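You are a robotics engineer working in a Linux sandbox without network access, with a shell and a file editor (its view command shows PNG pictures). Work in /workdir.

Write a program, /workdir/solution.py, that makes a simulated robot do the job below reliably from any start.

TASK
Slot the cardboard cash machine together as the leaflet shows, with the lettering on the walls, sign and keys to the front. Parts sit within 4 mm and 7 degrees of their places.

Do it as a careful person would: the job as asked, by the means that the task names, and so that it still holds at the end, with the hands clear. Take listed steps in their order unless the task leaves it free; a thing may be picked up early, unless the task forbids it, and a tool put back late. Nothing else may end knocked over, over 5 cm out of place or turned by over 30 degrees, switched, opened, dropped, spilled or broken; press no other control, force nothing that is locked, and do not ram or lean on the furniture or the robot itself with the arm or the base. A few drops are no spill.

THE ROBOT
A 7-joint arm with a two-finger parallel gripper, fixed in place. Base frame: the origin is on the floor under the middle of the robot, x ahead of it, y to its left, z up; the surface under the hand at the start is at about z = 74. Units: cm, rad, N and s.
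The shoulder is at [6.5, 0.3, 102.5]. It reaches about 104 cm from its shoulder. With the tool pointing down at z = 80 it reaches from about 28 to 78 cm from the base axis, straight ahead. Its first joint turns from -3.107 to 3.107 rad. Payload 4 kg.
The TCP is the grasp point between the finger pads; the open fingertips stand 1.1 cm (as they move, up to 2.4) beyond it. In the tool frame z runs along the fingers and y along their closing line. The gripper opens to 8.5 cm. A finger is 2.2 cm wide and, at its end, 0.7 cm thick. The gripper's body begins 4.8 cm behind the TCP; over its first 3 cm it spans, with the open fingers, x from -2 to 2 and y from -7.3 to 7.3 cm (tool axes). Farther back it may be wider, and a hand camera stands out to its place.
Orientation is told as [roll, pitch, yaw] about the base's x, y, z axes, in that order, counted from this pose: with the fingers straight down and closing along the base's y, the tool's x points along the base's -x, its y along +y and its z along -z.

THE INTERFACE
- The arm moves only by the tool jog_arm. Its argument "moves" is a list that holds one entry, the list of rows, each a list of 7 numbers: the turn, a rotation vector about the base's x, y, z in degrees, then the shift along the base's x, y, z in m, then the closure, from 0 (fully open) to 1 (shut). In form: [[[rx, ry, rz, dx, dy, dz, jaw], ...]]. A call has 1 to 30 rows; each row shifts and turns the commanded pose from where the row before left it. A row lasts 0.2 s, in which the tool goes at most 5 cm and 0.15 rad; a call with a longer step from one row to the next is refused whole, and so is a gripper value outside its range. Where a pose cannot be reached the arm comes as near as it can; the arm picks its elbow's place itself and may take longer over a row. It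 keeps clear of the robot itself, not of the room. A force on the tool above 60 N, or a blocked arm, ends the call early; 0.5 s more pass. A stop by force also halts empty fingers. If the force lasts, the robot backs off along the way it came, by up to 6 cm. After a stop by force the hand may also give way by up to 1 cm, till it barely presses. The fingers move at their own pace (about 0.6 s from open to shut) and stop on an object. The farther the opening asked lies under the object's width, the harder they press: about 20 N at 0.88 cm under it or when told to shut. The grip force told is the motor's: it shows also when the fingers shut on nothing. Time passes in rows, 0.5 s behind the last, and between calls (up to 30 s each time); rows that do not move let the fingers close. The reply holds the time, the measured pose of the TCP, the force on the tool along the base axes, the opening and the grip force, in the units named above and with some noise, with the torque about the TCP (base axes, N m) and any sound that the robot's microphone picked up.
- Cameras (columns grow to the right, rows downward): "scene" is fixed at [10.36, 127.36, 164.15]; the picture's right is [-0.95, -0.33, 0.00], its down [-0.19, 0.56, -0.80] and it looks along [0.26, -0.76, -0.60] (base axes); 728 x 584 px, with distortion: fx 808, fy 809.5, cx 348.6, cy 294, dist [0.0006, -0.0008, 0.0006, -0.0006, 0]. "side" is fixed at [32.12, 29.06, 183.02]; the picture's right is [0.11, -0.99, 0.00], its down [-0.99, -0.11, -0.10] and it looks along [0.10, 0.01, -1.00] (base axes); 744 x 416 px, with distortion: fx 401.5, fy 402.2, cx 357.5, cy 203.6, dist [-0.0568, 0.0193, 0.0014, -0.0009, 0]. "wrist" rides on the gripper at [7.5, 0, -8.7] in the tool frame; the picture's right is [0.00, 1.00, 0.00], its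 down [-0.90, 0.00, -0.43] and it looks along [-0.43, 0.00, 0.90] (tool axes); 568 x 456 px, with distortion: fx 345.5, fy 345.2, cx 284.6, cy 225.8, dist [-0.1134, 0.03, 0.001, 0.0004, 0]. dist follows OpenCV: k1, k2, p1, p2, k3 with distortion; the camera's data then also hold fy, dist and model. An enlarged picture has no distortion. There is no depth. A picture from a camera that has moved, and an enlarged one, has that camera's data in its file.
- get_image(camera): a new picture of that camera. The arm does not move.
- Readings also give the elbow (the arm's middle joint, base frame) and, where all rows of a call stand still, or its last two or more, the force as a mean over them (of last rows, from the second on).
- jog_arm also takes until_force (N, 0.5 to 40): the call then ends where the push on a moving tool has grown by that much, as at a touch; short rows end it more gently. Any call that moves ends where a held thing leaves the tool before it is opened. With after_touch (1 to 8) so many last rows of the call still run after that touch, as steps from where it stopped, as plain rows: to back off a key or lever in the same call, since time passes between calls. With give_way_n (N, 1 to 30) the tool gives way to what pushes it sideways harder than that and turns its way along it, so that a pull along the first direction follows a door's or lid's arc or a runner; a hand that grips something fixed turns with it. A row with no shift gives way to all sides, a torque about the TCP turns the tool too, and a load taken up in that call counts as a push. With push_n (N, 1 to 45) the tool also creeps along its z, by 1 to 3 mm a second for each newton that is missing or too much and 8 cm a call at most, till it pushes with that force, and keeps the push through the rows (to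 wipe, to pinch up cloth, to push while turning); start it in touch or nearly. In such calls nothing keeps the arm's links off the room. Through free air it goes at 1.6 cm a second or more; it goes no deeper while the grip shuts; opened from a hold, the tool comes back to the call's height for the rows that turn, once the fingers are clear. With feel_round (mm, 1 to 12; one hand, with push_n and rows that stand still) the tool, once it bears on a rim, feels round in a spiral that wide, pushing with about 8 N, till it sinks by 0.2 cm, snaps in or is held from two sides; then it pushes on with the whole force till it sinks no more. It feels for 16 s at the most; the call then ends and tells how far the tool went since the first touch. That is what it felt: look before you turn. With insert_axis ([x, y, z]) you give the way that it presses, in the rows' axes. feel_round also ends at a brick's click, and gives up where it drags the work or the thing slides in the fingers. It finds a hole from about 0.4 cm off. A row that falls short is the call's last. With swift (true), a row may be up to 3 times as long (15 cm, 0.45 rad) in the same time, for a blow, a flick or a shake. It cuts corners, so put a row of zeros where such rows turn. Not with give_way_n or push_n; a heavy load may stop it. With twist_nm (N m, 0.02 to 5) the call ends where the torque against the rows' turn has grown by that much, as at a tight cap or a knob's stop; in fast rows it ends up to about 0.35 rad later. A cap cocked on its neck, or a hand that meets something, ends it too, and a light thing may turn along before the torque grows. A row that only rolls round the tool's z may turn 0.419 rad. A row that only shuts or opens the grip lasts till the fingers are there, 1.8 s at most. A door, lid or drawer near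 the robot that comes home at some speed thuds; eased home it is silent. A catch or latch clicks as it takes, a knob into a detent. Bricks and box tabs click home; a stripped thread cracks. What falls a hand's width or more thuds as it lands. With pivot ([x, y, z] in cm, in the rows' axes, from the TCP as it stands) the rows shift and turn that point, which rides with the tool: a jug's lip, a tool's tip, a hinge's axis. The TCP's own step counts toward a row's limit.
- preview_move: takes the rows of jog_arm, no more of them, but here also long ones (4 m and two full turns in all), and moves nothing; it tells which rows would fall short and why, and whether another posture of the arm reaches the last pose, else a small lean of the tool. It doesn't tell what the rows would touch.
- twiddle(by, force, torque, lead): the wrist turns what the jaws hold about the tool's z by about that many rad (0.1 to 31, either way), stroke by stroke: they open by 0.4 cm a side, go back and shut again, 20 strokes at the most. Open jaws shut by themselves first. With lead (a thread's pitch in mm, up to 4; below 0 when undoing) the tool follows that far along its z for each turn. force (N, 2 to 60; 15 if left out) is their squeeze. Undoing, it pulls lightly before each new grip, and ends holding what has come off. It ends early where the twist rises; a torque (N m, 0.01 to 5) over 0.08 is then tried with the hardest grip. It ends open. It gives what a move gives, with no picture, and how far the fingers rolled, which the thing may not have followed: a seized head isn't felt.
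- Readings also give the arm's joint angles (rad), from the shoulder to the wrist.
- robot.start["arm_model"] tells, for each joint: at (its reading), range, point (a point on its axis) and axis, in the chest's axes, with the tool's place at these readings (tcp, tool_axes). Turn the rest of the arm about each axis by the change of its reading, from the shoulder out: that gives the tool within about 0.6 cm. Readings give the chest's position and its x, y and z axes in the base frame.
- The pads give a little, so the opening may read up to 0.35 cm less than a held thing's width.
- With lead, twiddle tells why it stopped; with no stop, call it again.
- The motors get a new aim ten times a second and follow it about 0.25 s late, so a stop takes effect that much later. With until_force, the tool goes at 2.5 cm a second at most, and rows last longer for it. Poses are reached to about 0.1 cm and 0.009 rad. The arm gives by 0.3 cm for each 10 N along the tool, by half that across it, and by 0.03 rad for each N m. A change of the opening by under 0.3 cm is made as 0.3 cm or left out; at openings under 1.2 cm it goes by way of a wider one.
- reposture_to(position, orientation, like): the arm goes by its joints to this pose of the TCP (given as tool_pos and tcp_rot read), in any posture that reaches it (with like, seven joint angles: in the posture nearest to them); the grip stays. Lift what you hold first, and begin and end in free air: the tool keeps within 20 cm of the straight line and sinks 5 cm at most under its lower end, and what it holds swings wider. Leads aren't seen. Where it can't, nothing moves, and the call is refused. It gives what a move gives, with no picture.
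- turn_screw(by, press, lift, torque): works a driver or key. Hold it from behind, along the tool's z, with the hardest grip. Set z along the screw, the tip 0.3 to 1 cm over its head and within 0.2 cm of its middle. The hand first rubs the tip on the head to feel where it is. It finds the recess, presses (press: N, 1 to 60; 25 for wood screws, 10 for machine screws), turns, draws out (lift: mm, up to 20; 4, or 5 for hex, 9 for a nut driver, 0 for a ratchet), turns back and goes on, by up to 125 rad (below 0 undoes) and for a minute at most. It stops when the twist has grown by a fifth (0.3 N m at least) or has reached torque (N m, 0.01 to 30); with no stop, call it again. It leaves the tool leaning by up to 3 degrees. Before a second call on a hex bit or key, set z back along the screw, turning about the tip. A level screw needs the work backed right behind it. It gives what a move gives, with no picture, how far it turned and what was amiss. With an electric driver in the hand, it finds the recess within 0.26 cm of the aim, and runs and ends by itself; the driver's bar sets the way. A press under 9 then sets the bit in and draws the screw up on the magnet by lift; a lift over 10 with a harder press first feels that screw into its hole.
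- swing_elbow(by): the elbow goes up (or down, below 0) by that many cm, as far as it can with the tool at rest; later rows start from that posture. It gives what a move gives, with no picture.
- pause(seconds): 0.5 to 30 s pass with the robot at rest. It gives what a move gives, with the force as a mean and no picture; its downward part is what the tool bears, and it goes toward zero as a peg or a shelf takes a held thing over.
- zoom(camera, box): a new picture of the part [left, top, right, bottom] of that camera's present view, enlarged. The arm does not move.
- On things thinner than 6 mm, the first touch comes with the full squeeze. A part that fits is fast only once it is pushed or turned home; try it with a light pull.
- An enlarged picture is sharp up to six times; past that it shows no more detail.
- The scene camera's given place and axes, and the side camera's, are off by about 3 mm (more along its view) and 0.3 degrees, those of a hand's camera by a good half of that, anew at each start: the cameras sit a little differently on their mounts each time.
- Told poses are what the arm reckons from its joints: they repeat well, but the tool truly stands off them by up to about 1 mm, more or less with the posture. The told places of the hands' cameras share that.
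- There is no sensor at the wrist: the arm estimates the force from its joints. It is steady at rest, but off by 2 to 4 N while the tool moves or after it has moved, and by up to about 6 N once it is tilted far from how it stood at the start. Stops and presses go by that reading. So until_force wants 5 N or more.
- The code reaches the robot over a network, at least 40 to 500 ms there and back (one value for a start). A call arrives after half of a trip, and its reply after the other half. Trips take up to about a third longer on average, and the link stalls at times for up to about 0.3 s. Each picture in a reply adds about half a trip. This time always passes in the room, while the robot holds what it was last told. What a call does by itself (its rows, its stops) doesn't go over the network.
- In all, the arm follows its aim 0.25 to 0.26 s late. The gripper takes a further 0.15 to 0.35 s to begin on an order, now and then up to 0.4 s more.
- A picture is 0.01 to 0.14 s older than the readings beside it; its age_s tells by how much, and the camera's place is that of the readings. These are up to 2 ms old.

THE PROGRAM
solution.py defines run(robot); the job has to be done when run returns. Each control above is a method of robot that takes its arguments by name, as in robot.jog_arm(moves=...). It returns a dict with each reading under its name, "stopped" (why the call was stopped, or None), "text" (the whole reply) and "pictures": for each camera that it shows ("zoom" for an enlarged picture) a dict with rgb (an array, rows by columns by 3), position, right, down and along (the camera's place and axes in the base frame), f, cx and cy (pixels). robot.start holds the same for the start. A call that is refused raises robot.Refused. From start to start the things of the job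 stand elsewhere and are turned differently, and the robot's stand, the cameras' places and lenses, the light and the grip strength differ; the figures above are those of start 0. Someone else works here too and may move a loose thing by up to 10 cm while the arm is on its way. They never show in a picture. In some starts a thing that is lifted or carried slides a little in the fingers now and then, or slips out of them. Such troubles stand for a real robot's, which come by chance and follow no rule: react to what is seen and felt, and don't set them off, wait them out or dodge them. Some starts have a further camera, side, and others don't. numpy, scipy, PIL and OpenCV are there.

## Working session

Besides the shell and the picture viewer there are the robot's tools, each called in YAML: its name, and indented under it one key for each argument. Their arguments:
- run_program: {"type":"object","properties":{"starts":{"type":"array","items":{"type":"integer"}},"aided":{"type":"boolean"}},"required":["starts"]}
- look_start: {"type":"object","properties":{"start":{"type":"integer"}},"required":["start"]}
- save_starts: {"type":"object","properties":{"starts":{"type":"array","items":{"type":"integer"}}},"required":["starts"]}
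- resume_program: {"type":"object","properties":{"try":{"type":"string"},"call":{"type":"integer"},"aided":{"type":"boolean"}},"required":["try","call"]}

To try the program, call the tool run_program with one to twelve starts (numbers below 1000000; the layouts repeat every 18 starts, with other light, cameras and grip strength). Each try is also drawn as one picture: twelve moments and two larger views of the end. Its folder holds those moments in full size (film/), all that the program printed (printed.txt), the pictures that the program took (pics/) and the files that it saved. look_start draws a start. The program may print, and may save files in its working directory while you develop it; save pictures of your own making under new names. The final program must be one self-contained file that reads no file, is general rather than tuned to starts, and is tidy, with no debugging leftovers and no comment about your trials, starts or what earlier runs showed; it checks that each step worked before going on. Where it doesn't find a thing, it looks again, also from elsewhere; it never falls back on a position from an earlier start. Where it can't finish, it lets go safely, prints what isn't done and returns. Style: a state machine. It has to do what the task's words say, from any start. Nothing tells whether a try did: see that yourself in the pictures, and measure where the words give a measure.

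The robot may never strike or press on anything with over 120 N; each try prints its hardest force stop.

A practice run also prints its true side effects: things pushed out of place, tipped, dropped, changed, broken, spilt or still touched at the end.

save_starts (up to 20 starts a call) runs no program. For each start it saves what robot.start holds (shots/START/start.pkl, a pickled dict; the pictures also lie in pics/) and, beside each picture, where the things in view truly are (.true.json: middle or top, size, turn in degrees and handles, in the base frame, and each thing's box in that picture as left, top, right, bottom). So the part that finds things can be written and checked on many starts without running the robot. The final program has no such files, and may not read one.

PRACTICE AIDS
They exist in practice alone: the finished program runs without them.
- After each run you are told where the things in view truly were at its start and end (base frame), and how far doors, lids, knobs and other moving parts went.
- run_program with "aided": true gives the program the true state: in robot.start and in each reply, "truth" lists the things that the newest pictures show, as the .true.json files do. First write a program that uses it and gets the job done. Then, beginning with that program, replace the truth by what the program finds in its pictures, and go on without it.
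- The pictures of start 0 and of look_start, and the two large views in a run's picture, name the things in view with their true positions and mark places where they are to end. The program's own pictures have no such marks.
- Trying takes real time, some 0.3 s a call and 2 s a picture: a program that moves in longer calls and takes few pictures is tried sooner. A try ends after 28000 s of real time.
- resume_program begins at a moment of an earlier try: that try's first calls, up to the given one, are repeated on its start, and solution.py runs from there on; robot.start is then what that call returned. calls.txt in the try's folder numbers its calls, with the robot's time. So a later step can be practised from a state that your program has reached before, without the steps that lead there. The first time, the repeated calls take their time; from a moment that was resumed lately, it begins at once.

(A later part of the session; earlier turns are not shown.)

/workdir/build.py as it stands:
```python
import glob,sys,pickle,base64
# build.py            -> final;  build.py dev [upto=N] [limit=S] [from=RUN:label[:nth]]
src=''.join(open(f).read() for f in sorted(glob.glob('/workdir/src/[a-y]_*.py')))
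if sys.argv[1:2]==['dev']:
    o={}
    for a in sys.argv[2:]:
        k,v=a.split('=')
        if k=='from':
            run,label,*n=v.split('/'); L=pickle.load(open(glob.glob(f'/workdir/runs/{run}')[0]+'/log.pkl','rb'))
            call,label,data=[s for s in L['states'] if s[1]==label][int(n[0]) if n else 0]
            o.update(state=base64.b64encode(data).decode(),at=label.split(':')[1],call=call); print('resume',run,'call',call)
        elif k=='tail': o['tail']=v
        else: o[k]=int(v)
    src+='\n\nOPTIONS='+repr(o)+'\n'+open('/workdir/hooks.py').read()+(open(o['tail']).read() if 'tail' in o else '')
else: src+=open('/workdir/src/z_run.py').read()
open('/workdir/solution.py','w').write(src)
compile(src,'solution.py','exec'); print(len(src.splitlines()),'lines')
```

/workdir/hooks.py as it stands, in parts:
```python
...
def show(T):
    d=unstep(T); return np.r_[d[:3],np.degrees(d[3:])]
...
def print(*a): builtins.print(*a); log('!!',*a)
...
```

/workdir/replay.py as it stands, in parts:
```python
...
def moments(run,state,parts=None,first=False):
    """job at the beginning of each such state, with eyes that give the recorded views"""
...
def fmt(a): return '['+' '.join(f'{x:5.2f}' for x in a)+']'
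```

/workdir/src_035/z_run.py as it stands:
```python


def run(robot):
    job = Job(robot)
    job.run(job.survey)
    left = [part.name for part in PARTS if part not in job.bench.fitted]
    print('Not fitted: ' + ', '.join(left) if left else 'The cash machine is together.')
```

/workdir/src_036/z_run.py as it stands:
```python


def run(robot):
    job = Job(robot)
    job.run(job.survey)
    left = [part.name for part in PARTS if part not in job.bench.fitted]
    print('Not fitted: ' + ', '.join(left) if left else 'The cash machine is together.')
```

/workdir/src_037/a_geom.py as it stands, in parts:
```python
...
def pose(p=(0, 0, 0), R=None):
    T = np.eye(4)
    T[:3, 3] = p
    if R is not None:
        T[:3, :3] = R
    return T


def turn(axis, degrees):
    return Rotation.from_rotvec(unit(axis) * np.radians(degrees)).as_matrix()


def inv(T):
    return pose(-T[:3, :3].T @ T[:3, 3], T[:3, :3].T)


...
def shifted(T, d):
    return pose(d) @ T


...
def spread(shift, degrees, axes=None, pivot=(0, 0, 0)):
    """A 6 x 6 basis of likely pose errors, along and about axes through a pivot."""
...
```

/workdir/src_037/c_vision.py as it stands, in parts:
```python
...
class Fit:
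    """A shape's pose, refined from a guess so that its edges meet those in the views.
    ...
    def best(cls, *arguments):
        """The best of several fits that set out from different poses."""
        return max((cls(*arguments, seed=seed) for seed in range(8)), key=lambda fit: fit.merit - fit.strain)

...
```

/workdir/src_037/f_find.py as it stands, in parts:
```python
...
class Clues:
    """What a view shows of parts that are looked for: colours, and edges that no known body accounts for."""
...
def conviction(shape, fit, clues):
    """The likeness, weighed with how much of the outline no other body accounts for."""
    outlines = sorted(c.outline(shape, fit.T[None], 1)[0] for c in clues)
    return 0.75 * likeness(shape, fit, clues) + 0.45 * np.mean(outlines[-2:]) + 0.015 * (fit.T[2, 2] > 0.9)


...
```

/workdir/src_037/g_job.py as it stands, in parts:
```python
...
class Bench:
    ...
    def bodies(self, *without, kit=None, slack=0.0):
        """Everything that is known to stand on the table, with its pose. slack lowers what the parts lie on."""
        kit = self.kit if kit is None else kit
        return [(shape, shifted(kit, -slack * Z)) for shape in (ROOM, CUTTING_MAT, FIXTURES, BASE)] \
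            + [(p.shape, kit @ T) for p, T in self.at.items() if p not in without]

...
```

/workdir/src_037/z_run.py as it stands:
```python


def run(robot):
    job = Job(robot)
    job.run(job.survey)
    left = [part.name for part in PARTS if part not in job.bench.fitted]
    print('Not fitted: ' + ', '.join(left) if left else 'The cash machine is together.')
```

```bash
cd /workdir; cat > t77.py <<'E'
from replay import *
import time
for j in moments('036_start155','scan',['card'],first=True):
    b,part=j.bench,j.part; views=j.views[:5]; shape=part.shape; bodies=b.bodies()
    print([fmt(show(T)) for T in b.leads[part]])
    clues=[Clues(v,b.kit,bodies) for v in views]
    for h in (4.4,6.2):
        for a in (-45,-25,25,45):
            t=time.time()
            f=Fit.best(shape,b.kit@shifted(part.place,h*Z)@pose(-2*Z,turn(Y,a))@pose(2*Z),spread(0.4,8),views,bodies); f=Fit.best(shape,f.T,spread(0.15,3),views,bodies)
            print(h,a,f'{time.time()-t:.0f}s sup {f.support:.2f} mer {f.merit:.2f} n {f.count} conv {conviction(shape,f,clues):.2f}',fmt(show(inv(b.kit)@f.T)))
    print([v.call for v in views])
E
OMP_NUM_THREADS=1 python t77.py; sed -n '/^class Fit/,$p' src/c_vision.py; sed -n '/    def fly/,/    def sidestep/p' src/e_plan.py
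```

```text
['[-2.92 -6.31 14.38  0.36  0.10 -0.10]', '[-2.82 -6.35  4.50  0.00  0.00  0.00]']
4.4 -45 2s sup 0.58 mer 0.27 n 950 conv 0.10 [-3.98 -5.99  8.32 -2.44 -51.92  8.62]
4.4 -25 2s sup 0.58 mer 0.28 n 877 conv 0.12 [-3.98 -6.56  8.61  3.38 -21.06 -7.09]
4.4 25 2s sup 0.96 mer 0.63 n 983 conv 0.86 [-1.81 -6.16  8.70 -2.94 38.42 -0.67]
4.4 45 2s sup 0.97 mer 0.63 n 996 conv 0.88 [-1.78 -6.17  8.66 -2.61 38.63 -0.25]
6.2 -45 2s sup 0.61 mer 0.31 n 1040 conv 0.12 [-3.80 -6.05 10.10  2.05 -24.87  7.08]
6.2 -25 2s sup 0.58 mer 0.31 n 1014 conv 0.16 [-3.09 -6.02 10.46  1.90 -20.71  8.57]
6.2 25 2s sup 0.96 mer 0.63 n 982 conv 0.86 [-1.81 -6.16  8.69 -2.89 38.40 -0.64]
6.2 45 2s sup 0.97 mer 0.63 n 996 conv 0.88 [-1.78 -6.17  8.66 -2.63 38.63 -0.25]
[376, 377, 380, 383, 384]
class Fit:
    """A shape's pose, refined from a guess so that its edges meet those in the views.

    basis: the guess's likely errors, in the shape's frame (see spread).
    support: the share of the visible edge points that found an edge. merit: how well they did.
    strain: how far the pose had to move. doubt: what is left of the basis after the fit.
    seed: above 0, the search sets out from a random pose.
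    """

    def __init__(self, shape, guess, basis, views, bodies=(), most=260, seed=0):
        rng = np.random.default_rng(seed)
        total = rng.normal(size=basis.shape[1]) * 0.8 * (seed > 0)
        self.T, self.support, self.merit, self.count, self.doubt = guess @ step(basis @ total), 0.0, 0.0, 0, basis
        self.strain = 0.0
        for scale in (1.0, 0.25, 0.0):
            sets = [Edges(v, shape, self.T, basis * max(scale, 0.05), bodies, most) for v in views]
            sets = [s for s in sets if len(s.points)]
            if not sets:
                return
            u = self.search(sets, total, scale, rng) if scale else np.zeros_like(total)
            u = self.settle(sets, u, total, max(scale, 0.05), basis)
            total += u * max(scale, 0.05)
            self.T = self.T @ step(basis @ u * max(scale, 0.05))
        self.strain = 0.002 * total @ total

    @classmethod
    def best(cls, *arguments):
        """The best of several fits that set out from different poses."""
        return max((cls(*arguments, seed=seed) for seed in range(8)), key=lambda fit: fit.merit - fit.strain)

    @staticmethod
    def search(sets, total, scale, rng):
        """Sample poses, ever closer round the best ones."""
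        count = sum(len(s.points) for s in sets)
        size = np.median(np.concatenate([norm(s.slopes, axis=1) for s in sets]))
        best = np.zeros((1, len(total)))
        for width in (1.2, 0.5, 0.22, 0.1, 0.05):
            trials = best[rng.integers(len(best), size=700)] + width * rng.normal(size=(700, len(total)))
            trials = np.vstack([best, trials])
            score = sum(s.score(trials, 0.4 * width * size) for s in sets) / count
            score -= 0.004 * ((total + scale * trials) ** 2).sum(1)
            best = trials[np.argsort(-score)[:24 if width > 0.2 else 6]]
        return best[0]

    def settle(self, sets, u, total, scale, basis):
        """Weighted least squares on the nearest edges.

        Each view may see the shape a little fat, and a far one a little scaled and shifted.
        """
        n, extra = len(u), np.zeros(4 * len(sets))
        own = np.repeat(np.eye(len(sets)), [len(s.points) for s in sets], 0)
        noise = np.concatenate([s.noise for s in sets])
        slopes = np.hstack([np.vstack([s.slopes for s in sets]), block_diag(*(s.flaws for s in sets))])
        trust = 1 / noise ** 2 / (own @ np.maximum(1, own.sum(0) / 50))
        prior = np.r_[np.full(n, scale), extra + 1]
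        u = np.r_[u, extra]
        for width in (2.5, 1.8, 1.3, 1.3, 1.3):
            expected = np.split(slopes @ u, np.cumsum(own.sum(0)).astype(int)[:-1])
            found = [s.peaks(e, width * s.blur) for s, e in zip(sets, expected)]
            at, worth = (np.concatenate(v) for v in zip(*found))
            weighted = slopes.T * worth * trust
            hessian = weighted @ slopes + np.diag(prior ** 2)
            u = np.linalg.solve(hessian, weighted @ at - np.r_[scale * total, extra])
        self.count, self.support, self.merit = len(at), np.mean(worth > 0.15), worth.mean()
        self.doubt = basis * scale @ np.linalg.cholesky(np.linalg.inv(hessian)[:n, :n])
        return u[:n]


def calibrate(sightings, T, pads):
    """The base's pose and the correction of the hand camera's mount.

    sightings: (view, fit) of the base from several sides; pads: (view, fit, tool pose).
    """
    def error(view, fit, body, mount, shift, degrees):
        d = unstep(inv(fit.T) @ view.T @ inv(view.told @ mount) @ body)
        noise = np.hstack([fit.doubt, spread(shift, degrees, pivot=apply(inv(fit.T), view.eye))])
        return np.linalg.solve(np.linalg.cholesky(noise @ noise.T), d)

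    def misfit(d):
        body, mount = T @ step(d[:6]), step(d[6:])
        return np.concatenate([*(error(v, f, body, mount, 0.05, 0.06) for v, f in sightings),
                               *(error(v, f, tool, mount, 0.015, 0.1) for v, f, tool in pads),
                               unstep(body)[3:5] / 0.0005, d[6:9] / 0.3, d[9:] / 0.005])

    d = least_squares(misfit, np.zeros(12), loss='soft_l1', f_scale=2, x_scale=[1, 1, 1, .03, .03, .03] * 2).x
    return T @ step(d[:6]), step(d[6:])

    def fly(self, goal, obstacles, movers, sag, then):
        """Go to the goal in a posture from which the poses in `then` can be reached."""
        self.obstacles, self.movers, self.sag = obstacles, movers, sag
        if not sag and self.arm.overturned():
            return self.fly_by_joints(goal, then)
        if not sag:
            self.arm.raise_elbow()
        elif (aside := self.sidestep()).any():
            self.arm.move(shifted(self.arm.tool, aside), stride=1, until_force=8)
        for turns in self.ways(goal):
            way = self.plan(goal, turns)
            if way and self.arm.reaches(way, then):
                return self.arm.move(*way)
        if self.chain.upright(goal) is None:
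            raise Setback('the arm cannot reach so far')
        return self.fly_by_joints(goal, then)

    def fly_by_joints(self, goal, then):
        """Change the posture high above everything, then come down."""
        load = self.movers[-1][0] if self.movers[1:] else PADS
        height = self.obstacles.high[1:, 2].max() + 10 + norm(load.high - load.low)
        high = [self.chain.within_reach(shifted(T, (0, 0, max(0, height - T[2, 3]))), 32, 62)
                for T in (self.arm.tool, goal)]
        way = self.plan(high[0])
        if way is None or not self.arm.move(*way):
            return False
        self.arm.reposture(high[1])
        way = self.plan(goal)
        if way is None or not self.arm.reaches(way, then):
            raise Setback('no clear way for the arm')
        return self.arm.move(*way)

    def vantage(self, target, distance, heading, camera):
        """A tool pose from which the hand's camera has the target above the fingers in its picture."""
        R = turn(Z, heading) @ DOWN
        T = pose(-R @ (distance * unit((-0.25, 0, 1)) + camera[:3, 3]), R)
        axis = np.cross(Z, self.chain.shoulder - target)
        leaning = np.array([pose(target, turn(axis, lean)) @ T for lean in sorted(range(-24, 49, 4), key=abs)])
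        reach, bend, _ = self.chain.stretch(leaning)
        return leaning[np.argmax((reach > 30) & (reach < 71) & (bend < 1.9))]
```

```bash
cd /workdir && ls -la solution.py && diff -rq src src_037 && echo same_src && cp solution.py /tmp/sol_now.py && python build.py && cmp solution.py /tmp/sol_now.py && echo same_build && python unused.py; wc -l solution.py; ls | head -80
```

```text
-rw-r--r-- 1 agent agent 120429 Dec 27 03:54 solution.py
same_src
2403 lines
same_build
2403 solution.py
a.txt
ba.py
brief.py
build.py
cal0.pkl
cal1.pkl
dev.py
e1.py
e2.py
e3.py
e4.py
e5.py
e6.py
e7.py
ed1.py
ed2.py
ed3.py
ed4.py
ed5.py
ed6.py
ed7.py
ed8.py
ends.py
firsts.py
hooks.py
kin.py
lib0.py
mktail.py
montage.py
mv.py
ortho.py
pics
pics.py
replay.py
runs
seg.sh
shots
solution.py
src
src_015
src_016
src_017
src_019
src_022
src_024
src_026
src_028
src_033
src_034
src_035
src_036
src_037
start0
sub.py
t1.py
t10.py
t11.py
t12.py
t13.py
t14.py
t15.py
t16.py
t17.py
t18.py
t19.py
t2.py
t20.py
t21.py
t22.py
t23.py
t24.py
t25.py
t26.py
t27.py
t28.py
t29.py
t3.py
t30.py
t31.py
```

```bash
cd /workdir && grep -nE "open\(|np\.load|pickle|truth|imwrite|savez|\.save\(|DEBUG|TODO|start [0-9]|run [0-9]{2}" solution.py | head; echo ---; sed -n 1,60p solution.py
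```

```text
---
"""Slot the cardboard cash machine together, in the order of its leaflet.

Every part is modelled as a few prisms. The kit and its parts are found, and then measured closely, by
fitting the models' edges to the pictures of the hand camera and the scene camera. For each part the
state machine (class Job) goes through

    choose -> scan -> plan -> approach -> grip -> carry -> align -> insert -> release -> verify

and at the end it looks the whole machine over. A step that does not work as planned raises a Setback:
the hand is then freed, the part is looked for again, and it is taken up afresh.
"""

from collections import Counter, defaultdict
from functools import cached_property, lru_cache
from itertools import compress

import cv2
import numpy as np
from scipy.linalg import block_diag
from scipy.ndimage import maximum_filter1d
from scipy.optimize import least_squares
from scipy.spatial.transform import Rotation
from scipy.special import expit

# ----------------------------------------------------------------------------
# Poses (4 x 4, cm) and solids
# ----------------------------------------------------------------------------

X, Y, Z = np.eye(3)
norm = np.linalg.norm


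def unit(v):
    v = np.asarray(v, float)
    return v / np.maximum(norm(v, axis=-1, keepdims=True), 1e-12)


def thinned(rows, most):
    return rows[np.linspace(0, len(rows) - 1, most).astype(int)] if len(rows) > most else rows


def pose(p=(0, 0, 0), R=None):
    T = np.eye(4)
    T[:3, 3] = p
    if R is not None:
        T[:3, :3] = R
    return T


def turn(axis, degrees):
    return Rotation.from_rotvec(unit(axis) * np.radians(degrees)).as_matrix()


def inv(T):
    return pose(-T[:3, :3].T @ T[:3, 3], T[:3, :3].T)


def apply(T, points):
    return np.asarray(points, float) @ T[:3, :3].T + T[:3, 3]
```

```bash
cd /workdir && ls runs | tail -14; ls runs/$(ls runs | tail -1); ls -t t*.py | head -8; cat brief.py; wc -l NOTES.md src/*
```

```text
036_start158
036_start159
037_start160
037_start161
037_start162
037_start163
037_start164
037_start165
037_start166
037_start167
037_start168
037_start169
037_start170
037_start171
calls.txt
film
film.png
pics
printed.txt
solution.py
t77.py
t76.py
t75.py
t74.py
t73.py
t72.py
tail4.py
t71.py
import sys,re,glob
# one line per part: presses (contact offsets), looks, time, seated
for d in sorted(sum((glob.glob('runs/'+a) for a in sys.argv[1:]),[])):
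    print('###',d); part=None; row=''; t0=0; st=''
    for l in open(d+'/dev.txt'):
        m=re.match(r'== (.*):(\w+) call (\d+) real (\d+)',l)
        if m:
            st=m[2]
            if st=='plan' and m[1]!=part:
                if part: print(f'{part[:11]:11} @{c0} {int(m[4])-t0}s',row[:330])
                part=m[1]; row=''; t0=int(m[4]); c0=m[3]
            if st=='align': row+=' L'
            tl=int(m[4])
        elif l.startswith('!!'): row+=' !'+l.split(':')[-1].strip()[:26]+'!'
        elif 'seated' in l: row+=' S'+re.sub(r'\s+',' ',l[l.index('['):].strip().replace('0.','.'))
        elif st=='insert' and ' un=' in l:
            o=re.search(r'off \[(.*?)\]',l)[1].split(); row+=' ('+','.join(str(round(float(x)*100)) for x in o)+')'
        if 'heard' in l: row+=' H:'+l.split('heard:')[1].strip()
    print(f'{part[:11]:11} @{c0} {tl-t0}s',row[:330])
    19 NOTES.md
   310 src/a_geom.py
   233 src/b_parts.py
   205 src/c_vision.py
   224 src/d_arm.py
   131 src/e_plan.py
   161 src/e_qgrasp.py
   307 src/f_find.py
   825 src/g_job.py
     7 src/z_run.py
  2422 total
```

```bash
cd /workdir && cat src/c_*.py | head -330
```

```text
# ----------------------------------------------------------------------------
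# Pictures, and fitting shapes to their edges
# ----------------------------------------------------------------------------

class View:
    """A picture with its camera. `mount` corrects the camera's told pose."""

    def __init__(self, picture, mount=None, hand=()):
        axes = np.array([picture[k] for k in ('right', 'down', 'along')], float).T
        self.told = pose(picture['position'], Rotation.from_matrix(axes).as_matrix())
        self.T = self.told if mount is None else self.told @ mount
        self.f = np.array([picture['f'], picture.get('fy', picture['f'])])
        self.centre = np.array([picture['cx'], picture['cy']])
        self.dist = picture.get('dist')
        self.rgb = cv2.GaussianBlur(np.asarray(picture['rgb'], np.float32), (0, 0), 0.7)
        self.size = np.array(self.rgb.shape[1::-1])
        self.hand = list(hand)

    @property
    def eye(self):
        return self.T[:3, 3]

    def project(self, points, T=None):
        p = apply(inv(self.T if T is None else T), points)
        xy = p[..., :2] / np.maximum(p[..., 2:], 1e-3)
        if self.dist is not None:
            k1, k2, p1, p2 = self.dist[:4]
            x, y = xy[..., 0], xy[..., 1]
            r2 = np.minimum(x * x + y * y, 2.0)
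            xy = xy * (1 + k1 * r2 + k2 * r2 * r2)[..., None] + np.stack(
                [2 * p1 * x * y + p2 * (r2 + 2 * x * x), p1 * (r2 + 2 * y * y) + 2 * p2 * x * y], -1)
        return xy * self.f + self.centre

    def onto(self, pixels, height):
        """The points at this height that the pixels show."""
        xy = (np.reshape(pixels, (-1, 2)) - self.centre) / self.f
        if self.dist is not None:
            xy = cv2.undistortPoints(xy[:, None], np.eye(3), np.array(self.dist, float))[:, 0]
        rays = np.c_[xy, np.ones(len(xy))] @ self.T[:3, :3].T
        return self.eye + rays * ((height - self.eye[2]) / rays[:, 2:])

    def shows(self, pixels, margin=3):
        return ((pixels > margin) & (pixels < self.size - 1 - margin)).all(-1)

    def sample(self, pixels, image=None):
        at = np.asarray(pixels, np.float32)
        return cv2.remap(self.rgb if image is None else image, at[..., 0], at[..., 1],
                         cv2.INTER_LINEAR, borderMode=cv2.BORDER_REPLICATE)

    def sees(self, points, bodies):
        """Which points are in the picture and hidden neither by a body nor by the hand."""
        seen = self.shows(self.project(points))
        for shape, T in [*bodies, *self.hand]:
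            if seen.any():
                seen[seen] = ~shape.blocks(T, points[seen], self.eye)
        return seen


class Edges:
    """The picture's contrast across each visible edge point of a shape."""

    def __init__(self, view, shape, T, basis, bodies, most):
        self.view = view
        p, along, n1, n2 = shape.edges.transpose(1, 0, 2)
        to_eye = unit(apply(inv(T), view.eye) - p)
        f1, f2 = (n1 * to_eye).sum(1), (n2 * to_eye).sum(1)
        outline = f1 * f2 < 0
        crease = (np.minimum(f1, f2) > 0.12) & ((n1 * n2).sum(1) < 0.75)
        i = np.flatnonzero((outline | crease) & (np.abs((along * to_eye).sum(1)) < 0.97))
        i = thinned(i[view.shows(view.project(apply(T, p[i])))], 3 * most)
        i = thinned(i[view.sees(apply(T, p[i]), [(shape, T), *bodies])], most)
        self.points = p[i]
        if not len(i):
            return
        self.pixels = view.project(apply(T, self.points))
        tangent = view.project(apply(T, self.points + 0.1 * along[i])) - self.pixels
        self.normals = unit(tangent[:, ::-1] * [1, -1])
        outward = view.project(apply(T, self.points + 0.05 * (n1 + n2)[i])) - self.pixels
        self.normals *= np.where((outward * self.normals).sum(1) < 0, -1, 1)[:, None]
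        self.slopes = np.stack([self.offsets(T @ step(b * 0.05), self.pixels) / 0.05
                                for b in basis.T], 1)
        distance = norm(apply(T, self.points) - view.eye, axis=1)
        self.noise = np.hypot(0.5, 0.01 * view.f[0] / distance)
        swell = ((self.pixels - self.pixels.mean(0)) * self.normals).sum(1) * (distance.mean() / 1500) ** 2
        self.flaws = np.c_[self.noise, swell, self.normals * view.f[0] * distance.mean() / 230000]
        self.blur = max(1.0, self.noise.mean())
        self.reach = int(np.clip(3 * np.percentile(norm(self.slopes, axis=1), 90), 6 * self.blur, 90))
        line = self.pixels[:, None] + np.arange(-self.reach - 1, self.reach + 2)[:, None] \
            * self.normals[:, None]
        profile = np.mean([view.sample(line + s * tangent[:, None]) for s in (-1, -0.5, 0, 0.5, 1)], 0)
        change = norm(profile[:, 2:] - profile[:, :-2], axis=2)
        self.contrast = change / (profile[:, 1:-1].mean(2) + 60) * view.shows(line[:, 1:-1], 1)
        self.response = self.contrast / (self.contrast + 0.12)

    def offsets(self, T, pixels):
        return ((self.view.project(apply(T, self.points)) - pixels) * self.normals).sum(1)

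    def score(self, trials, blur):
        """The summed response for each trial error of the pose."""
        r = self.response
        if blur > 1:
            r = cv2.GaussianBlur(maximum_filter1d(r, int(blur) | 1, axis=1), (0, 1), blur / 2)
        at = np.clip(np.rint(self.slopes @ trials.T) + self.reach, 0, 2 * self.reach).astype(int)
        return np.take_along_axis(r, at, 1).sum(0)

    def peaks(self, expected, width):
        """The offset and the strength of the best edge near each expected offset."""
        c = self.contrast
        left, mid, right = c[:, :-2], c[:, 1:-1], c[:, 2:]
        at = np.arange(1, 2 * self.reach) - self.reach \
            + 0.5 * (left - right) / np.minimum(left - 2 * mid + right, -1e-6)
        strength = self.response[:, 1:-1] * ((mid >= left) & (mid > right) & (mid > 0.035))
        worth = strength * np.exp(-0.5 * ((at - expected[:, None]) / width) ** 2)
        rows, best = np.arange(len(c)), worth.argmax(1)
        return at[rows, best], worth[rows, best]


class Fit:
    """A shape's pose, refined from a guess so that its edges meet those in the views.

    basis: the guess's likely errors, in the shape's frame (see spread).
    support: the share of the visible edge points that found an edge. merit: how well they did.
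    strain: how far the pose had to move. doubt: what is left of the basis after the fit.
    seed: above 0, the search sets out from a random pose.
    """

    def __init__(self, shape, guess, basis, views, bodies=(), most=260, seed=0):
        rng = np.random.default_rng(seed)
        total = rng.normal(size=basis.shape[1]) * 0.8 * (seed > 0)
        self.T, self.support, self.merit, self.count, self.doubt = guess @ step(basis @ total), 0.0, 0.0, 0, basis
        self.strain = 0.0
        for scale in (1.0, 0.25, 0.0):
            sets = [Edges(v, shape, self.T, basis * max(scale, 0.05), bodies, most) for v in views]
            sets = [s for s in sets if len(s.points)]
            if not sets:
                return
            u = self.search(sets, total, scale, rng) if scale else np.zeros_like(total)
            u = self.settle(sets, u, total, max(scale, 0.05), basis)
            total += u * max(scale, 0.05)
            self.T = self.T @ step(basis @ u * max(scale, 0.05))
        self.strain = 0.002 * total @ total

    @classmethod
    def best(cls, *arguments):
        """The best of several fits that set out from different poses."""
        return max((cls(*arguments, seed=seed) for seed in range(8)), key=lambda fit: fit.merit - fit.strain)

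    @staticmethod
    def search(sets, total, scale, rng):
        """Sample poses, ever closer round the best ones."""
        count = sum(len(s.points) for s in sets)
        size = np.median(np.concatenate([norm(s.slopes, axis=1) for s in sets]))
        best = np.zeros((1, len(total)))
        for width in (1.2, 0.5, 0.22, 0.1, 0.05):
            trials = best[rng.integers(len(best), size=700)] + width * rng.normal(size=(700, len(total)))
            trials = np.vstack([best, trials])
            score = sum(s.score(trials, 0.4 * width * size) for s in sets) / count
            score -= 0.004 * ((total + scale * trials) ** 2).sum(1)
            best = trials[np.argsort(-score)[:24 if width > 0.2 else 6]]
        return best[0]

    def settle(self, sets, u, total, scale, basis):
        """Weighted least squares on the nearest edges.

        Each view may see the shape a little fat, and a far one a little scaled and shifted.
        """
        n, extra = len(u), np.zeros(4 * len(sets))
        own = np.repeat(np.eye(len(sets)), [len(s.points) for s in sets], 0)
        noise = np.concatenate([s.noise for s in sets])
        slopes = np.hstack([np.vstack([s.slopes for s in sets]), block_diag(*(s.flaws for s in sets))])
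        trust = 1 / noise ** 2 / (own @ np.maximum(1, own.sum(0) / 50))
        prior = np.r_[np.full(n, scale), extra + 1]
        u = np.r_[u, extra]
        for width in (2.5, 1.8, 1.3, 1.3, 1.3):
            expected = np.split(slopes @ u, np.cumsum(own.sum(0)).astype(int)[:-1])
            found = [s.peaks(e, width * s.blur) for s, e in zip(sets, expected)]
            at, worth = (np.concatenate(v) for v in zip(*found))
            weighted = slopes.T * worth * trust
            hessian = weighted @ slopes + np.diag(prior ** 2)
            u = np.linalg.solve(hessian, weighted @ at - np.r_[scale * total, extra])
        self.count, self.support, self.merit = len(at), np.mean(worth > 0.15), worth.mean()
        self.doubt = basis * scale @ np.linalg.cholesky(np.linalg.inv(hessian)[:n, :n])
        return u[:n]


def calibrate(sightings, T, pads):
    """The base's pose and the correction of the hand camera's mount.

    sightings: (view, fit) of the base from several sides; pads: (view, fit, tool pose).
    """
    def error(view, fit, body, mount, shift, degrees):
        d = unstep(inv(fit.T) @ view.T @ inv(view.told @ mount) @ body)
        noise = np.hstack([fit.doubt, spread(shift, degrees, pivot=apply(inv(fit.T), view.eye))])
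        return np.linalg.solve(np.linalg.cholesky(noise @ noise.T), d)

    def misfit(d):
        body, mount = T @ step(d[:6]), step(d[6:])
        return np.concatenate([*(error(v, f, body, mount, 0.05, 0.06) for v, f in sightings),
                               *(error(v, f, tool, mount, 0.015, 0.1) for v, f, tool in pads),
                               unstep(body)[3:5] / 0.0005, d[6:9] / 0.3, d[9:] / 0.005])

    d = least_squares(misfit, np.zeros(12), loss='soft_l1', f_scale=2, x_scale=[1, 1, 1, .03, .03, .03] * 2).x
    return T @ step(d[:6]), step(d[6:])
```

```bash
cd /workdir && cat src/b_parts.py
```

```text
# ----------------------------------------------------------------------------
# The kit. Its frame: origin in the middle of the base's top, x to the back,
# y to the left. Each part has these axes when it sits in its place.
# ----------------------------------------------------------------------------

MAT, TABLE = -1.8, -2.6
BOARD = 0.3


def notch(u, edge, end, width=0.68):
    """A slot with a flared mouth, for an outline that runs along `edge` toward lower u."""
    w, flare = width / 2, edge + 0.5 * np.sign(end - edge)
    return [(u + w + 0.2, edge), (u + w, flare), (u + w, end),
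            (u - w, end), (u - w, flare), (u - w - 0.2, edge)]


def tab(u, edge, end, width):
    """A tab with cut corners, for an outline that runs along `edge` toward lower u."""
    w, cut = width / 2, end - 0.4 * np.sign(end - edge)
    return [(u + w, edge), (u + w, cut), (u + w - 0.2, end),
            (u - w + 0.2, end), (u - w, cut), (u - w, edge)]


def cross_wall(height, slots, holes=(), paint=()):
    h = height / 2
    outline = [(10.2, -h), *notch(8.5, -h, slots - h), *notch(-8.5, -h, slots - h),
               (-10.2, -h), (-10.2, h), (10.2, h)]
    return Shape(Prism('x', -BOARD, BOARD, outline, holes), paint=paint)


BASE_SLOTS = [rect(x, y, 3.06, 0.65) for x in (-4.2, 4.2) for y in (-8.5, 8.5)] \
    + [rect(-2.25, y, 5.06, 0.65) for y in (6.8, -0.45)]
POCKETS = {'red': (4.5, -4.03, 1.82, 2.75), 'yellow': (-2.82, -3.15, 6.3, 2.31),
           'blue': (-2.82, -6.35, 6.3, 1.92)}
PEG = (4.8, 3.0)
BASE = Shape(Prism('z', -0.6, 0, rounded(0, 0, 17.65, 22.43, 0.5),
                   BASE_SLOTS + [rect(*p) for p in POCKETS.values()]),
             Prism('z', 0, 3.6, circle(*PEG, 0.6, 16), rims=(True, False)))
PAINTED_RINGS = [Prism('z', 0, 0.002, rounded(x, y, w + 0.54, h + 0.54, 0.5), rims=(False, True))
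                 for x, y, w, h in POCKETS.values()]
BASE.edges = np.vstack([BASE.edges[BASE.edges[:, 0, 2] > -0.01], *(ring.edges(0.3) for ring in PAINTED_RINGS)])

BATTERY = Shape(Prism('z', -2.38, 2.0, rounded(0, 0, 1.7, 2.6, 0.2), colour='red'),
                *(Prism('z', 2.0, 2.4, circle(0, y, 0.7, 12), colour='any', rims=(False, False))
                  for y in (-0.65, 0.65)), spacing=0.15, paint=[box((-1, 1), (-2, 2), (1, 3), 'any')])
MOTOR = Shape(*soft_box((-1.26, 0, 0), (3.63, 2.2, 1.9), 0.2, 'yellow'),
              Prism('x', 0.555, 2.63, circle(0, 0, 1.92), colour='grey'),
              Prism('x', 2.63, 3.08, circle(0, 0, 1.92), colour='grey', rims=(False, True)), spacing=0.15)
ROLL = Shape(Prism('z', -1.5, 1.5, circle(0, 0, 2.43), [circle(0, 0, 0.8, 16)], 'white'), spacing=0.15)
SLEEVE = Shape(Prism('z', -2.7, 2.7, rect(0, 0, 6.2, 1.8), [rect(0, 0, 5.15, 0.55)]),
               Prism('z', -2.715, -1.7, rect(0, 0, 5.3, 0.7), rims=(False, False)),
               spacing=0.2, paint=[box((-4, 4), (-1, 1), (2.65, 3), 'blue')])
MONEY = Shape(box((-4, 4), (-2.6, 2.6), (-0.6, 0.6), 'mint'), spacing=0.2,
              paint=[box((-0.8, 0.8), (-3, 3), (-1, 1), 'any')])
KEYS = Shape(Prism('z', -0.3, 0.6, rounded(0, 0, 4.4, 5.6, 0.3)),
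             Prism('z', -0.6, -0.28, rounded(0, 0, 4.2, 5.4, 0.3), rims=(True, False)),
             *(Prism('z', 0.6, 0.602, rounded(x, y, 1.25, 1.15, 0.3), rims=(False, True))
               for x in (-1.35, 0, 1.35) for y in (-0.5, 0.75, 2)),
             spacing=0.2, paint=[box((-1.9, 0.3), (-2.5, -1.5), (0.55, 1), 'green')])
BEARER = Shape(Prism('y', -BOARD, BOARD, [
    (3.6, 2.6), *notch(2.2, 2.6, 0.65, 0.66), *notch(-2.2, 2.6, 0.65, 0.66), (-3.6, 2.6),
    (-3.6, -1.4), *tab(0, -1.4, -2.55, 5.0)[::-1], (3.6, -1.4)]), spacing=0.15)
ROLLER = Shape(Prism('y', -4.4, 4.4, circle(0, 0, 0.6, 16)), Prism('y', -3.15, 3.15, circle(0, 0, 1.66)),
               *(Prism('y', y - 0.42, y + 0.42, circle(0, 0, 1.8), colour='red')
                 for y in 1.22 * np.arange(-2, 3)), spacing=0.2)
SIDE = Shape(Prism('y', -BOARD, BOARD, np.add((0, -6.92), [
    (7.8, 14), *notch(6.6, 14, 11), *tab(4.8, 14, 15, 1.6), *notch(3, 14, 11), (1.8, 14), (1.8, 6),
    *tab(-2.5, 6, 7, 2.4), *notch(-6.6, 6, 3), (-7.8, 6), (-7.8, 0),
    *tab(-4.2, 0, -1.15, 3)[::-1], *tab(4.2, 0, -1.15, 3)[::-1], (7.8, 0)])), spacing=0.2)
FRONT = cross_wall(6, 3, [rect(3.2, 0.48, 5.8, 0.75)])
BACK = cross_wall(14, 11)
SCREEN = cross_wall(8, 5, paint=[box((-1, -0.2), (-6.6, 6.6), (-2.3, 3.1), 'teal')])
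KNOB = (0.2, 5.8)
DECK_HOLES = [rect(0.65, y, 2.52, 0.74) for y in (-8.5, 8.5)] + [rect(0.35, -6.35, 5.2, 0.5)]
DECK = Shape(Prism('z', -0.3, 0.3, rect(0, 0, 9.3, 20.4), DECK_HOLES + [rect(0.15, 0.5, 4.52, 5.72)]),
             Prism('z', -0.28, 0, rect(0.15, 0.5, 4.7, 5.9), rims=(False, False)),
             Prism('z', 0.3, 1.8, circle(*KNOB, 1.8), rims=(True, False)))
CARD = Shape(Prism('y', -0.15, 0.15, [(-2.5, 4.1), (2.5, 4.1), *tab(0, 0, -4.1, 5)[1:-1]], colour='purple'),
             spacing=0.15, paint=[box((-3, 3), (-1, -0.1), (-5, -2.85), 'grey')])
ROOF = Shape(Prism('z', -0.3, 0.3, rect(0, 0, 5.8, 20.4),
                   [rect(0, y, 1.72, 0.74) for y in (-8.5, 8.5)] + [rect(0, 0, 0.65, 4.05)]))
SIGN = Shape(Prism('x', -BOARD, BOARD, [(4.5, -1.12), *tab(0, -1.12, -2.27, 4), (-4.5, -1.12),
                                        (-4.5, 2.28), (4.5, 2.28)]),
             spacing=0.2, paint=[box((-1, -0.2), (-5, 5), (-1.1, 3), 'orange')])
PANELS = (BEARER, SIDE, FRONT, BACK, SCREEN, CARD, SIGN)
SPINDLES = {ROLL: 2, ROLLER: 1}


def rails(x, y, axis, length, gap=0.36):
    """The two low rails between which a panel stands."""
    spans = [((-length / 2, length / 2), s * np.array([gap, gap + 0.8])) for s in (-1, 1)]
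    return [box(x + np.array(u), y + np.array(v), (MAT, MAT + 0.9))
            for u, v in (s if axis == 'x' else s[::-1] for s in spans)]


FIXTURES = Shape(
    box((-8.8, 8.8), (-11.2, 11.2), (MAT, -0.6)),
    *(box((s * 8.85, s * 9.7), (-6.6, 6.6), (MAT, -0.9)) for s in (-1, 1)),
    *(box((-5.2, 5.2), (s * 11.25, s * 12.1), (MAT, -0.9)) for s in (-1, 1)),
    *(r for x in (0, 5, 10) for r in rails(x, -29, 'y', 16.4)),
    *(r for y in (25.3, 29.5) for r in rails(-15, y, 'x', 5.8)),
    *(r for y in (34, 38.5) for r in rails(-12, y, 'x', 12.5)),
    *rails(-6.1, 19, 'y', 7.2), *rails(-15.4, -32.4, 'x', 4, 0.2),
    *(box((x - 0.85, x + 0.85), (y - 0.3, y + 0.3), (MAT, 0)) for x in (-18, -13) for y in (13.7, 21.3)),
    spacing=0.6)
CUTTING_MAT = Shape(box((-21.3, 12.1), (-40.9, 40.7), (TABLE, MAT)), spacing=0.6)
TABLE_TOP = box((-40, 60), (-90, 90), (TABLE - 5, TABLE))
LEAFLET = Prism('y', -22, 24, [(17, TABLE), (30, 30), (45, TABLE)])
WALL = box((-70, 60), (-75, -63), (TABLE, 70))
CLOTHS = [box((5, 25), (45, 62), (TABLE, 6.5)), box((5, 30), (-62, -42), (TABLE, 0.5))]
ROOM = Shape(TABLE_TOP, LEAFLET, WALL, *CLOTHS, spacing=3)


def faces(axes, size, middle=(0, 0, 0)):
    """Pinches across a block. A pinch is the prism between the pads, with its pose on the part."""
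    return [(Prism('xyz'[k], -size[k] / 2, size[k] / 2, rect(0, 0, *np.delete(size, k) - 0.2)), pose(middle))
            for k in map('xyz'.index, axes)]


def diameters(diameter, height, middle=(0, 0, 0)):
    """Pinches across an upright cylinder."""
    prism = Prism('y', -diameter / 2, diameter / 2, rect(0, 0, 0.3, height - 0.2))
    return [(prism, pose(middle, turn(Z, a))) for a in range(0, 180, 20)]


class Part:
    """A part of the kit.

    place: where its middle belongs. gates: the heights above that at which it has to find an
    opening, each with how far it may then be off along x and y. hosts: the parts that take it.
    rack: where the kit has it standing, if it has a rack. pinches: how it can be held, besides
    by its faces if it is a panel. twins: turns that leave it the same. entry: the height from
    which it goes straight down, by default its first gate. shy: how far to the front of its
    place it comes down, to pass a wall. detour: a way in that spares the arm's reach.
    """

    def __init__(self, name, shape, place, gates, hosts=(), rack=None, pinches=(),
                 twins=(np.eye(3),), entry=None, shy=0.0, detour=None):
        self.name, self.shape, self.place, self.gates, self.hosts = name, shape, pose(place), gates, hosts
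        self.rack = None if rack is None else pose(rack)
        self.pinches = [(shape.prisms[0], np.eye(4))] * (shape in PANELS) + list(pinches)
        self.twins, self.shy = [pose(R=R) for R in twins], shy
        self.ways = [np.array([*way, (0, 0, 0)], float) for way in ([(0, 0, entry or max(gates))], detour) if way]


HALF_TURNS = [turn(Z, 0), turn(Z, 180)]
ALL_TURNS = [turn(Z, a) @ turn(X, b) for a in range(0, 360, 60) for b in (0, 180)]
FLIPS = [H @ turn(X, a) for H in HALF_TURNS for a in (0, 180)]
# Turns that cannot be told by looking. Such a part is taken to have turned as little as may be.
LOOK_ALIKES = {BEARER: HALF_TURNS, BACK: HALF_TURNS, ROOF: FLIPS, MONEY: FLIPS, MOTOR: FLIPS[:2]}
FREE = 9.0
BEARERS, SIDES = ('right bearer', 'left bearer'), ('right side wall', 'left side wall')

# In the order of the leaflet.
PARTS = [
    Part('battery', BATTERY, (*POCKETS['red'][:2], 1.8), {0.6: (0.08, 0.08)},
         pinches=faces('xy', (1.7, 2.6, 4.4), (0, 0, -0.2)), twins=HALF_TURNS),
    Part('motor', MOTOR, (*POCKETS['yellow'][:2], 0.35), {0.6: (0.08, 0.08)},
         pinches=faces('yz', (3.5, 2.2, 1.9), (-1.25, 0, 0))),
    Part('receipt roll', ROLL, (*PEG, 1.5), {3.6: (0.2, 0.2)}, pinches=diameters(2.4, 3), twins=ALL_TURNS, entry=4),
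    Part('card sleeve', SLEEVE, (*POCKETS['blue'][:2], 2.1), {0.6: (0.08, 0.08)},
         pinches=faces('xy', (6.2, 1.8, 5.4)), twins=HALF_TURNS),
    *(Part(name, BEARER, (-2.25, y, 1.4), {1.15: (0.2, 0.13)}, (), (-15, rack, MAT + 2.55),
           faces('x', (7.2, 0.72, 4), (0, 0, 0.6)) + faces('z', (3.2, 0.72, 5.2)))
      for name, y, rack in zip(BEARERS, (-0.45, 6.8), (25.3, 29.5))),
    *(Part(f'{name} roller', ROLLER, (x, 3.175, 2.35), {1.95: (0.15, 0.12)}, BEARERS, (rack, 17.5, -0.3),
           faces('x', (1.8, 5.8, 0.5))) for name, x, rack in (('back', -0.05, -18), ('front', -4.45, -13))),
    Part('money', MONEY, (-2.1, 3.175, 3.85), {0.75: (0.15, 0.15)}, pinches=faces('xy', (8, 5.2, 1.2)),
         twins=HALF_TURNS),
    *(Part(name, SIDE, (0, y, 6.92), {1.15: (0.2, 0.13)}, (), (-12, rack, MAT + 8.07),
           faces('x', (6, 0.72, 8), (4.8, 0, 3.08)) + faces('z', (2.8, 0.72, 6), (0.3, 0, -3.92)))
      for name, y, rack in zip(SIDES, (-8.5, 8.5), (34, 38.5))),
    Part('front wall', FRONT, (-6.6, 0, 3), {3: (0.15, 0.15)}, SIDES, (0, -29, MAT + 3),
         faces('z', (0.72, 14, 6)), entry=6),
    Part('back wall', BACK, (6.6, 0, 7), {11: (FREE, 0.15), 3: (0.15, FREE)}, SIDES, (10, -29, MAT + 7),
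         entry=14, detour=[(-2.4, 0, 15), (-2.4, 0, 12), (0, 0, 5.5)]),
    Part('screen', SCREEN, (3, 0, 10), {5: (FREE, 0.15), 3: (0.15, FREE)}, SIDES, (5, -29, MAT + 4),
         faces('z', (0.72, 14, 8)), entry=8),
    Part('deck', DECK, (-3.15, 0, 6.3), {1.0: (0.18, 0.14)}, SIDES, (5.8, 28.5, -0.3),
         diameters(1.8, 1.4, (*KNOB, 1)), shy=1.0),
    Part('card', CARD, (-2.82, -6.35, 4.5), {6.2: (0.22, 0.12), 4.4: (FREE, 0.12)}, ('deck',),
         (-15.4, -32.4, MAT + 4.1), faces('x', (5, 0.42, 7.4))),
    Part('key block', KEYS, (-3, 0.5, 6.9), {0.3: (0.08, 0.08)}, ('deck',), pinches=faces('xy', (4.4, 5.6, 1.2))),
    Part('roof', ROOF, (4.8, 0, 14.3), {1.0: (0.2, 0.14)}, SIDES, (-6.7, -29, -0.3),
         faces('x', (5.8, 20.4, 0.6))),
    Part('sign', SIGN, (4.8, 0, 15.72), {1.15: (0.13, 0.2)}, ('roof',), (-6.1, 19, MAT + 2.27),
         faces('z', (0.72, 3.6, 4.6))),
]


# ----------------------------------------------------------------------------
# The hand, in the tool's frame
# ----------------------------------------------------------------------------

OPEN = 8.5


def tip(width):
    """How far the fingertips stand beyond the TCP at this opening."""
    return np.sqrt(5.75 ** 2 - (3.7 - (OPEN - width) / 2) ** 2) - 3.3


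def pad_prisms(width):
    t = tip(width)
    outline = [(-1.1, t - 3.75), (1.1, t - 3.75), *rounded(0, t - 1, 2.2, 2, 0.37)[8:]]
    return [Prism('y', *sorted((s * width / 2, s * (width / 2 + 0.64))), outline) for s in (-1, 1)]


def finger_prisms(width):
    h, t = width / 2, tip(width)
    link = np.array([(h + 0.1, t - 3.8), (h + 1.4, t - 3.8), (h + 1.4, t - 4.7), (2, -8), (0.6, -8),
                     (h + 0.1, t - 4.8)])
    outer = np.array([(h + 0.7, t - 3.7), (h + 2.9, t - 4.3), (h + 3.2, t - 4.9), (6.8, t - 9),
                      (6.5, t - 10.3), (3, -9), (h + 0.7, t - 5.2)])
    rib = np.array(rect(h + 1.0, t - 2.4, 0.8, 3.6))
    return pad_prisms(width) + [Prism('x', -x, x, outline * (s, 1)) for s in (-1, 1)
                                for x, outline in ((0.8, rib), (1.7, link), (1.2, outer))]


PALM = [Prism('x', -2, 2, [(-2.2, -4.8), (2.2, -4.8), (4.2, -8), (4.2, -10.2), (-4.2, -10.2), (-4.2, -8)]),
        Prism('z', -33, -10.1, circle(0, 0, 8, 12)), box((-5.4, -3), (-1.7, 1.7), (-12, -8.2)),
        box((3, 7.7), (-4.6, 4.6), (-16.5, -14))]
EYE = (7.5, 0, -8.7)
LENS = box((3.5, 9.8), (-1.7, 1.7), (-12.2, -8.2))


@lru_cache(None)
def hand(width, lens=True):
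    return Shape(*finger_prisms(width), *PALM, *[LENS] * lens)


PADS = Shape(*pad_prisms(OPEN), spacing=0.15)
```

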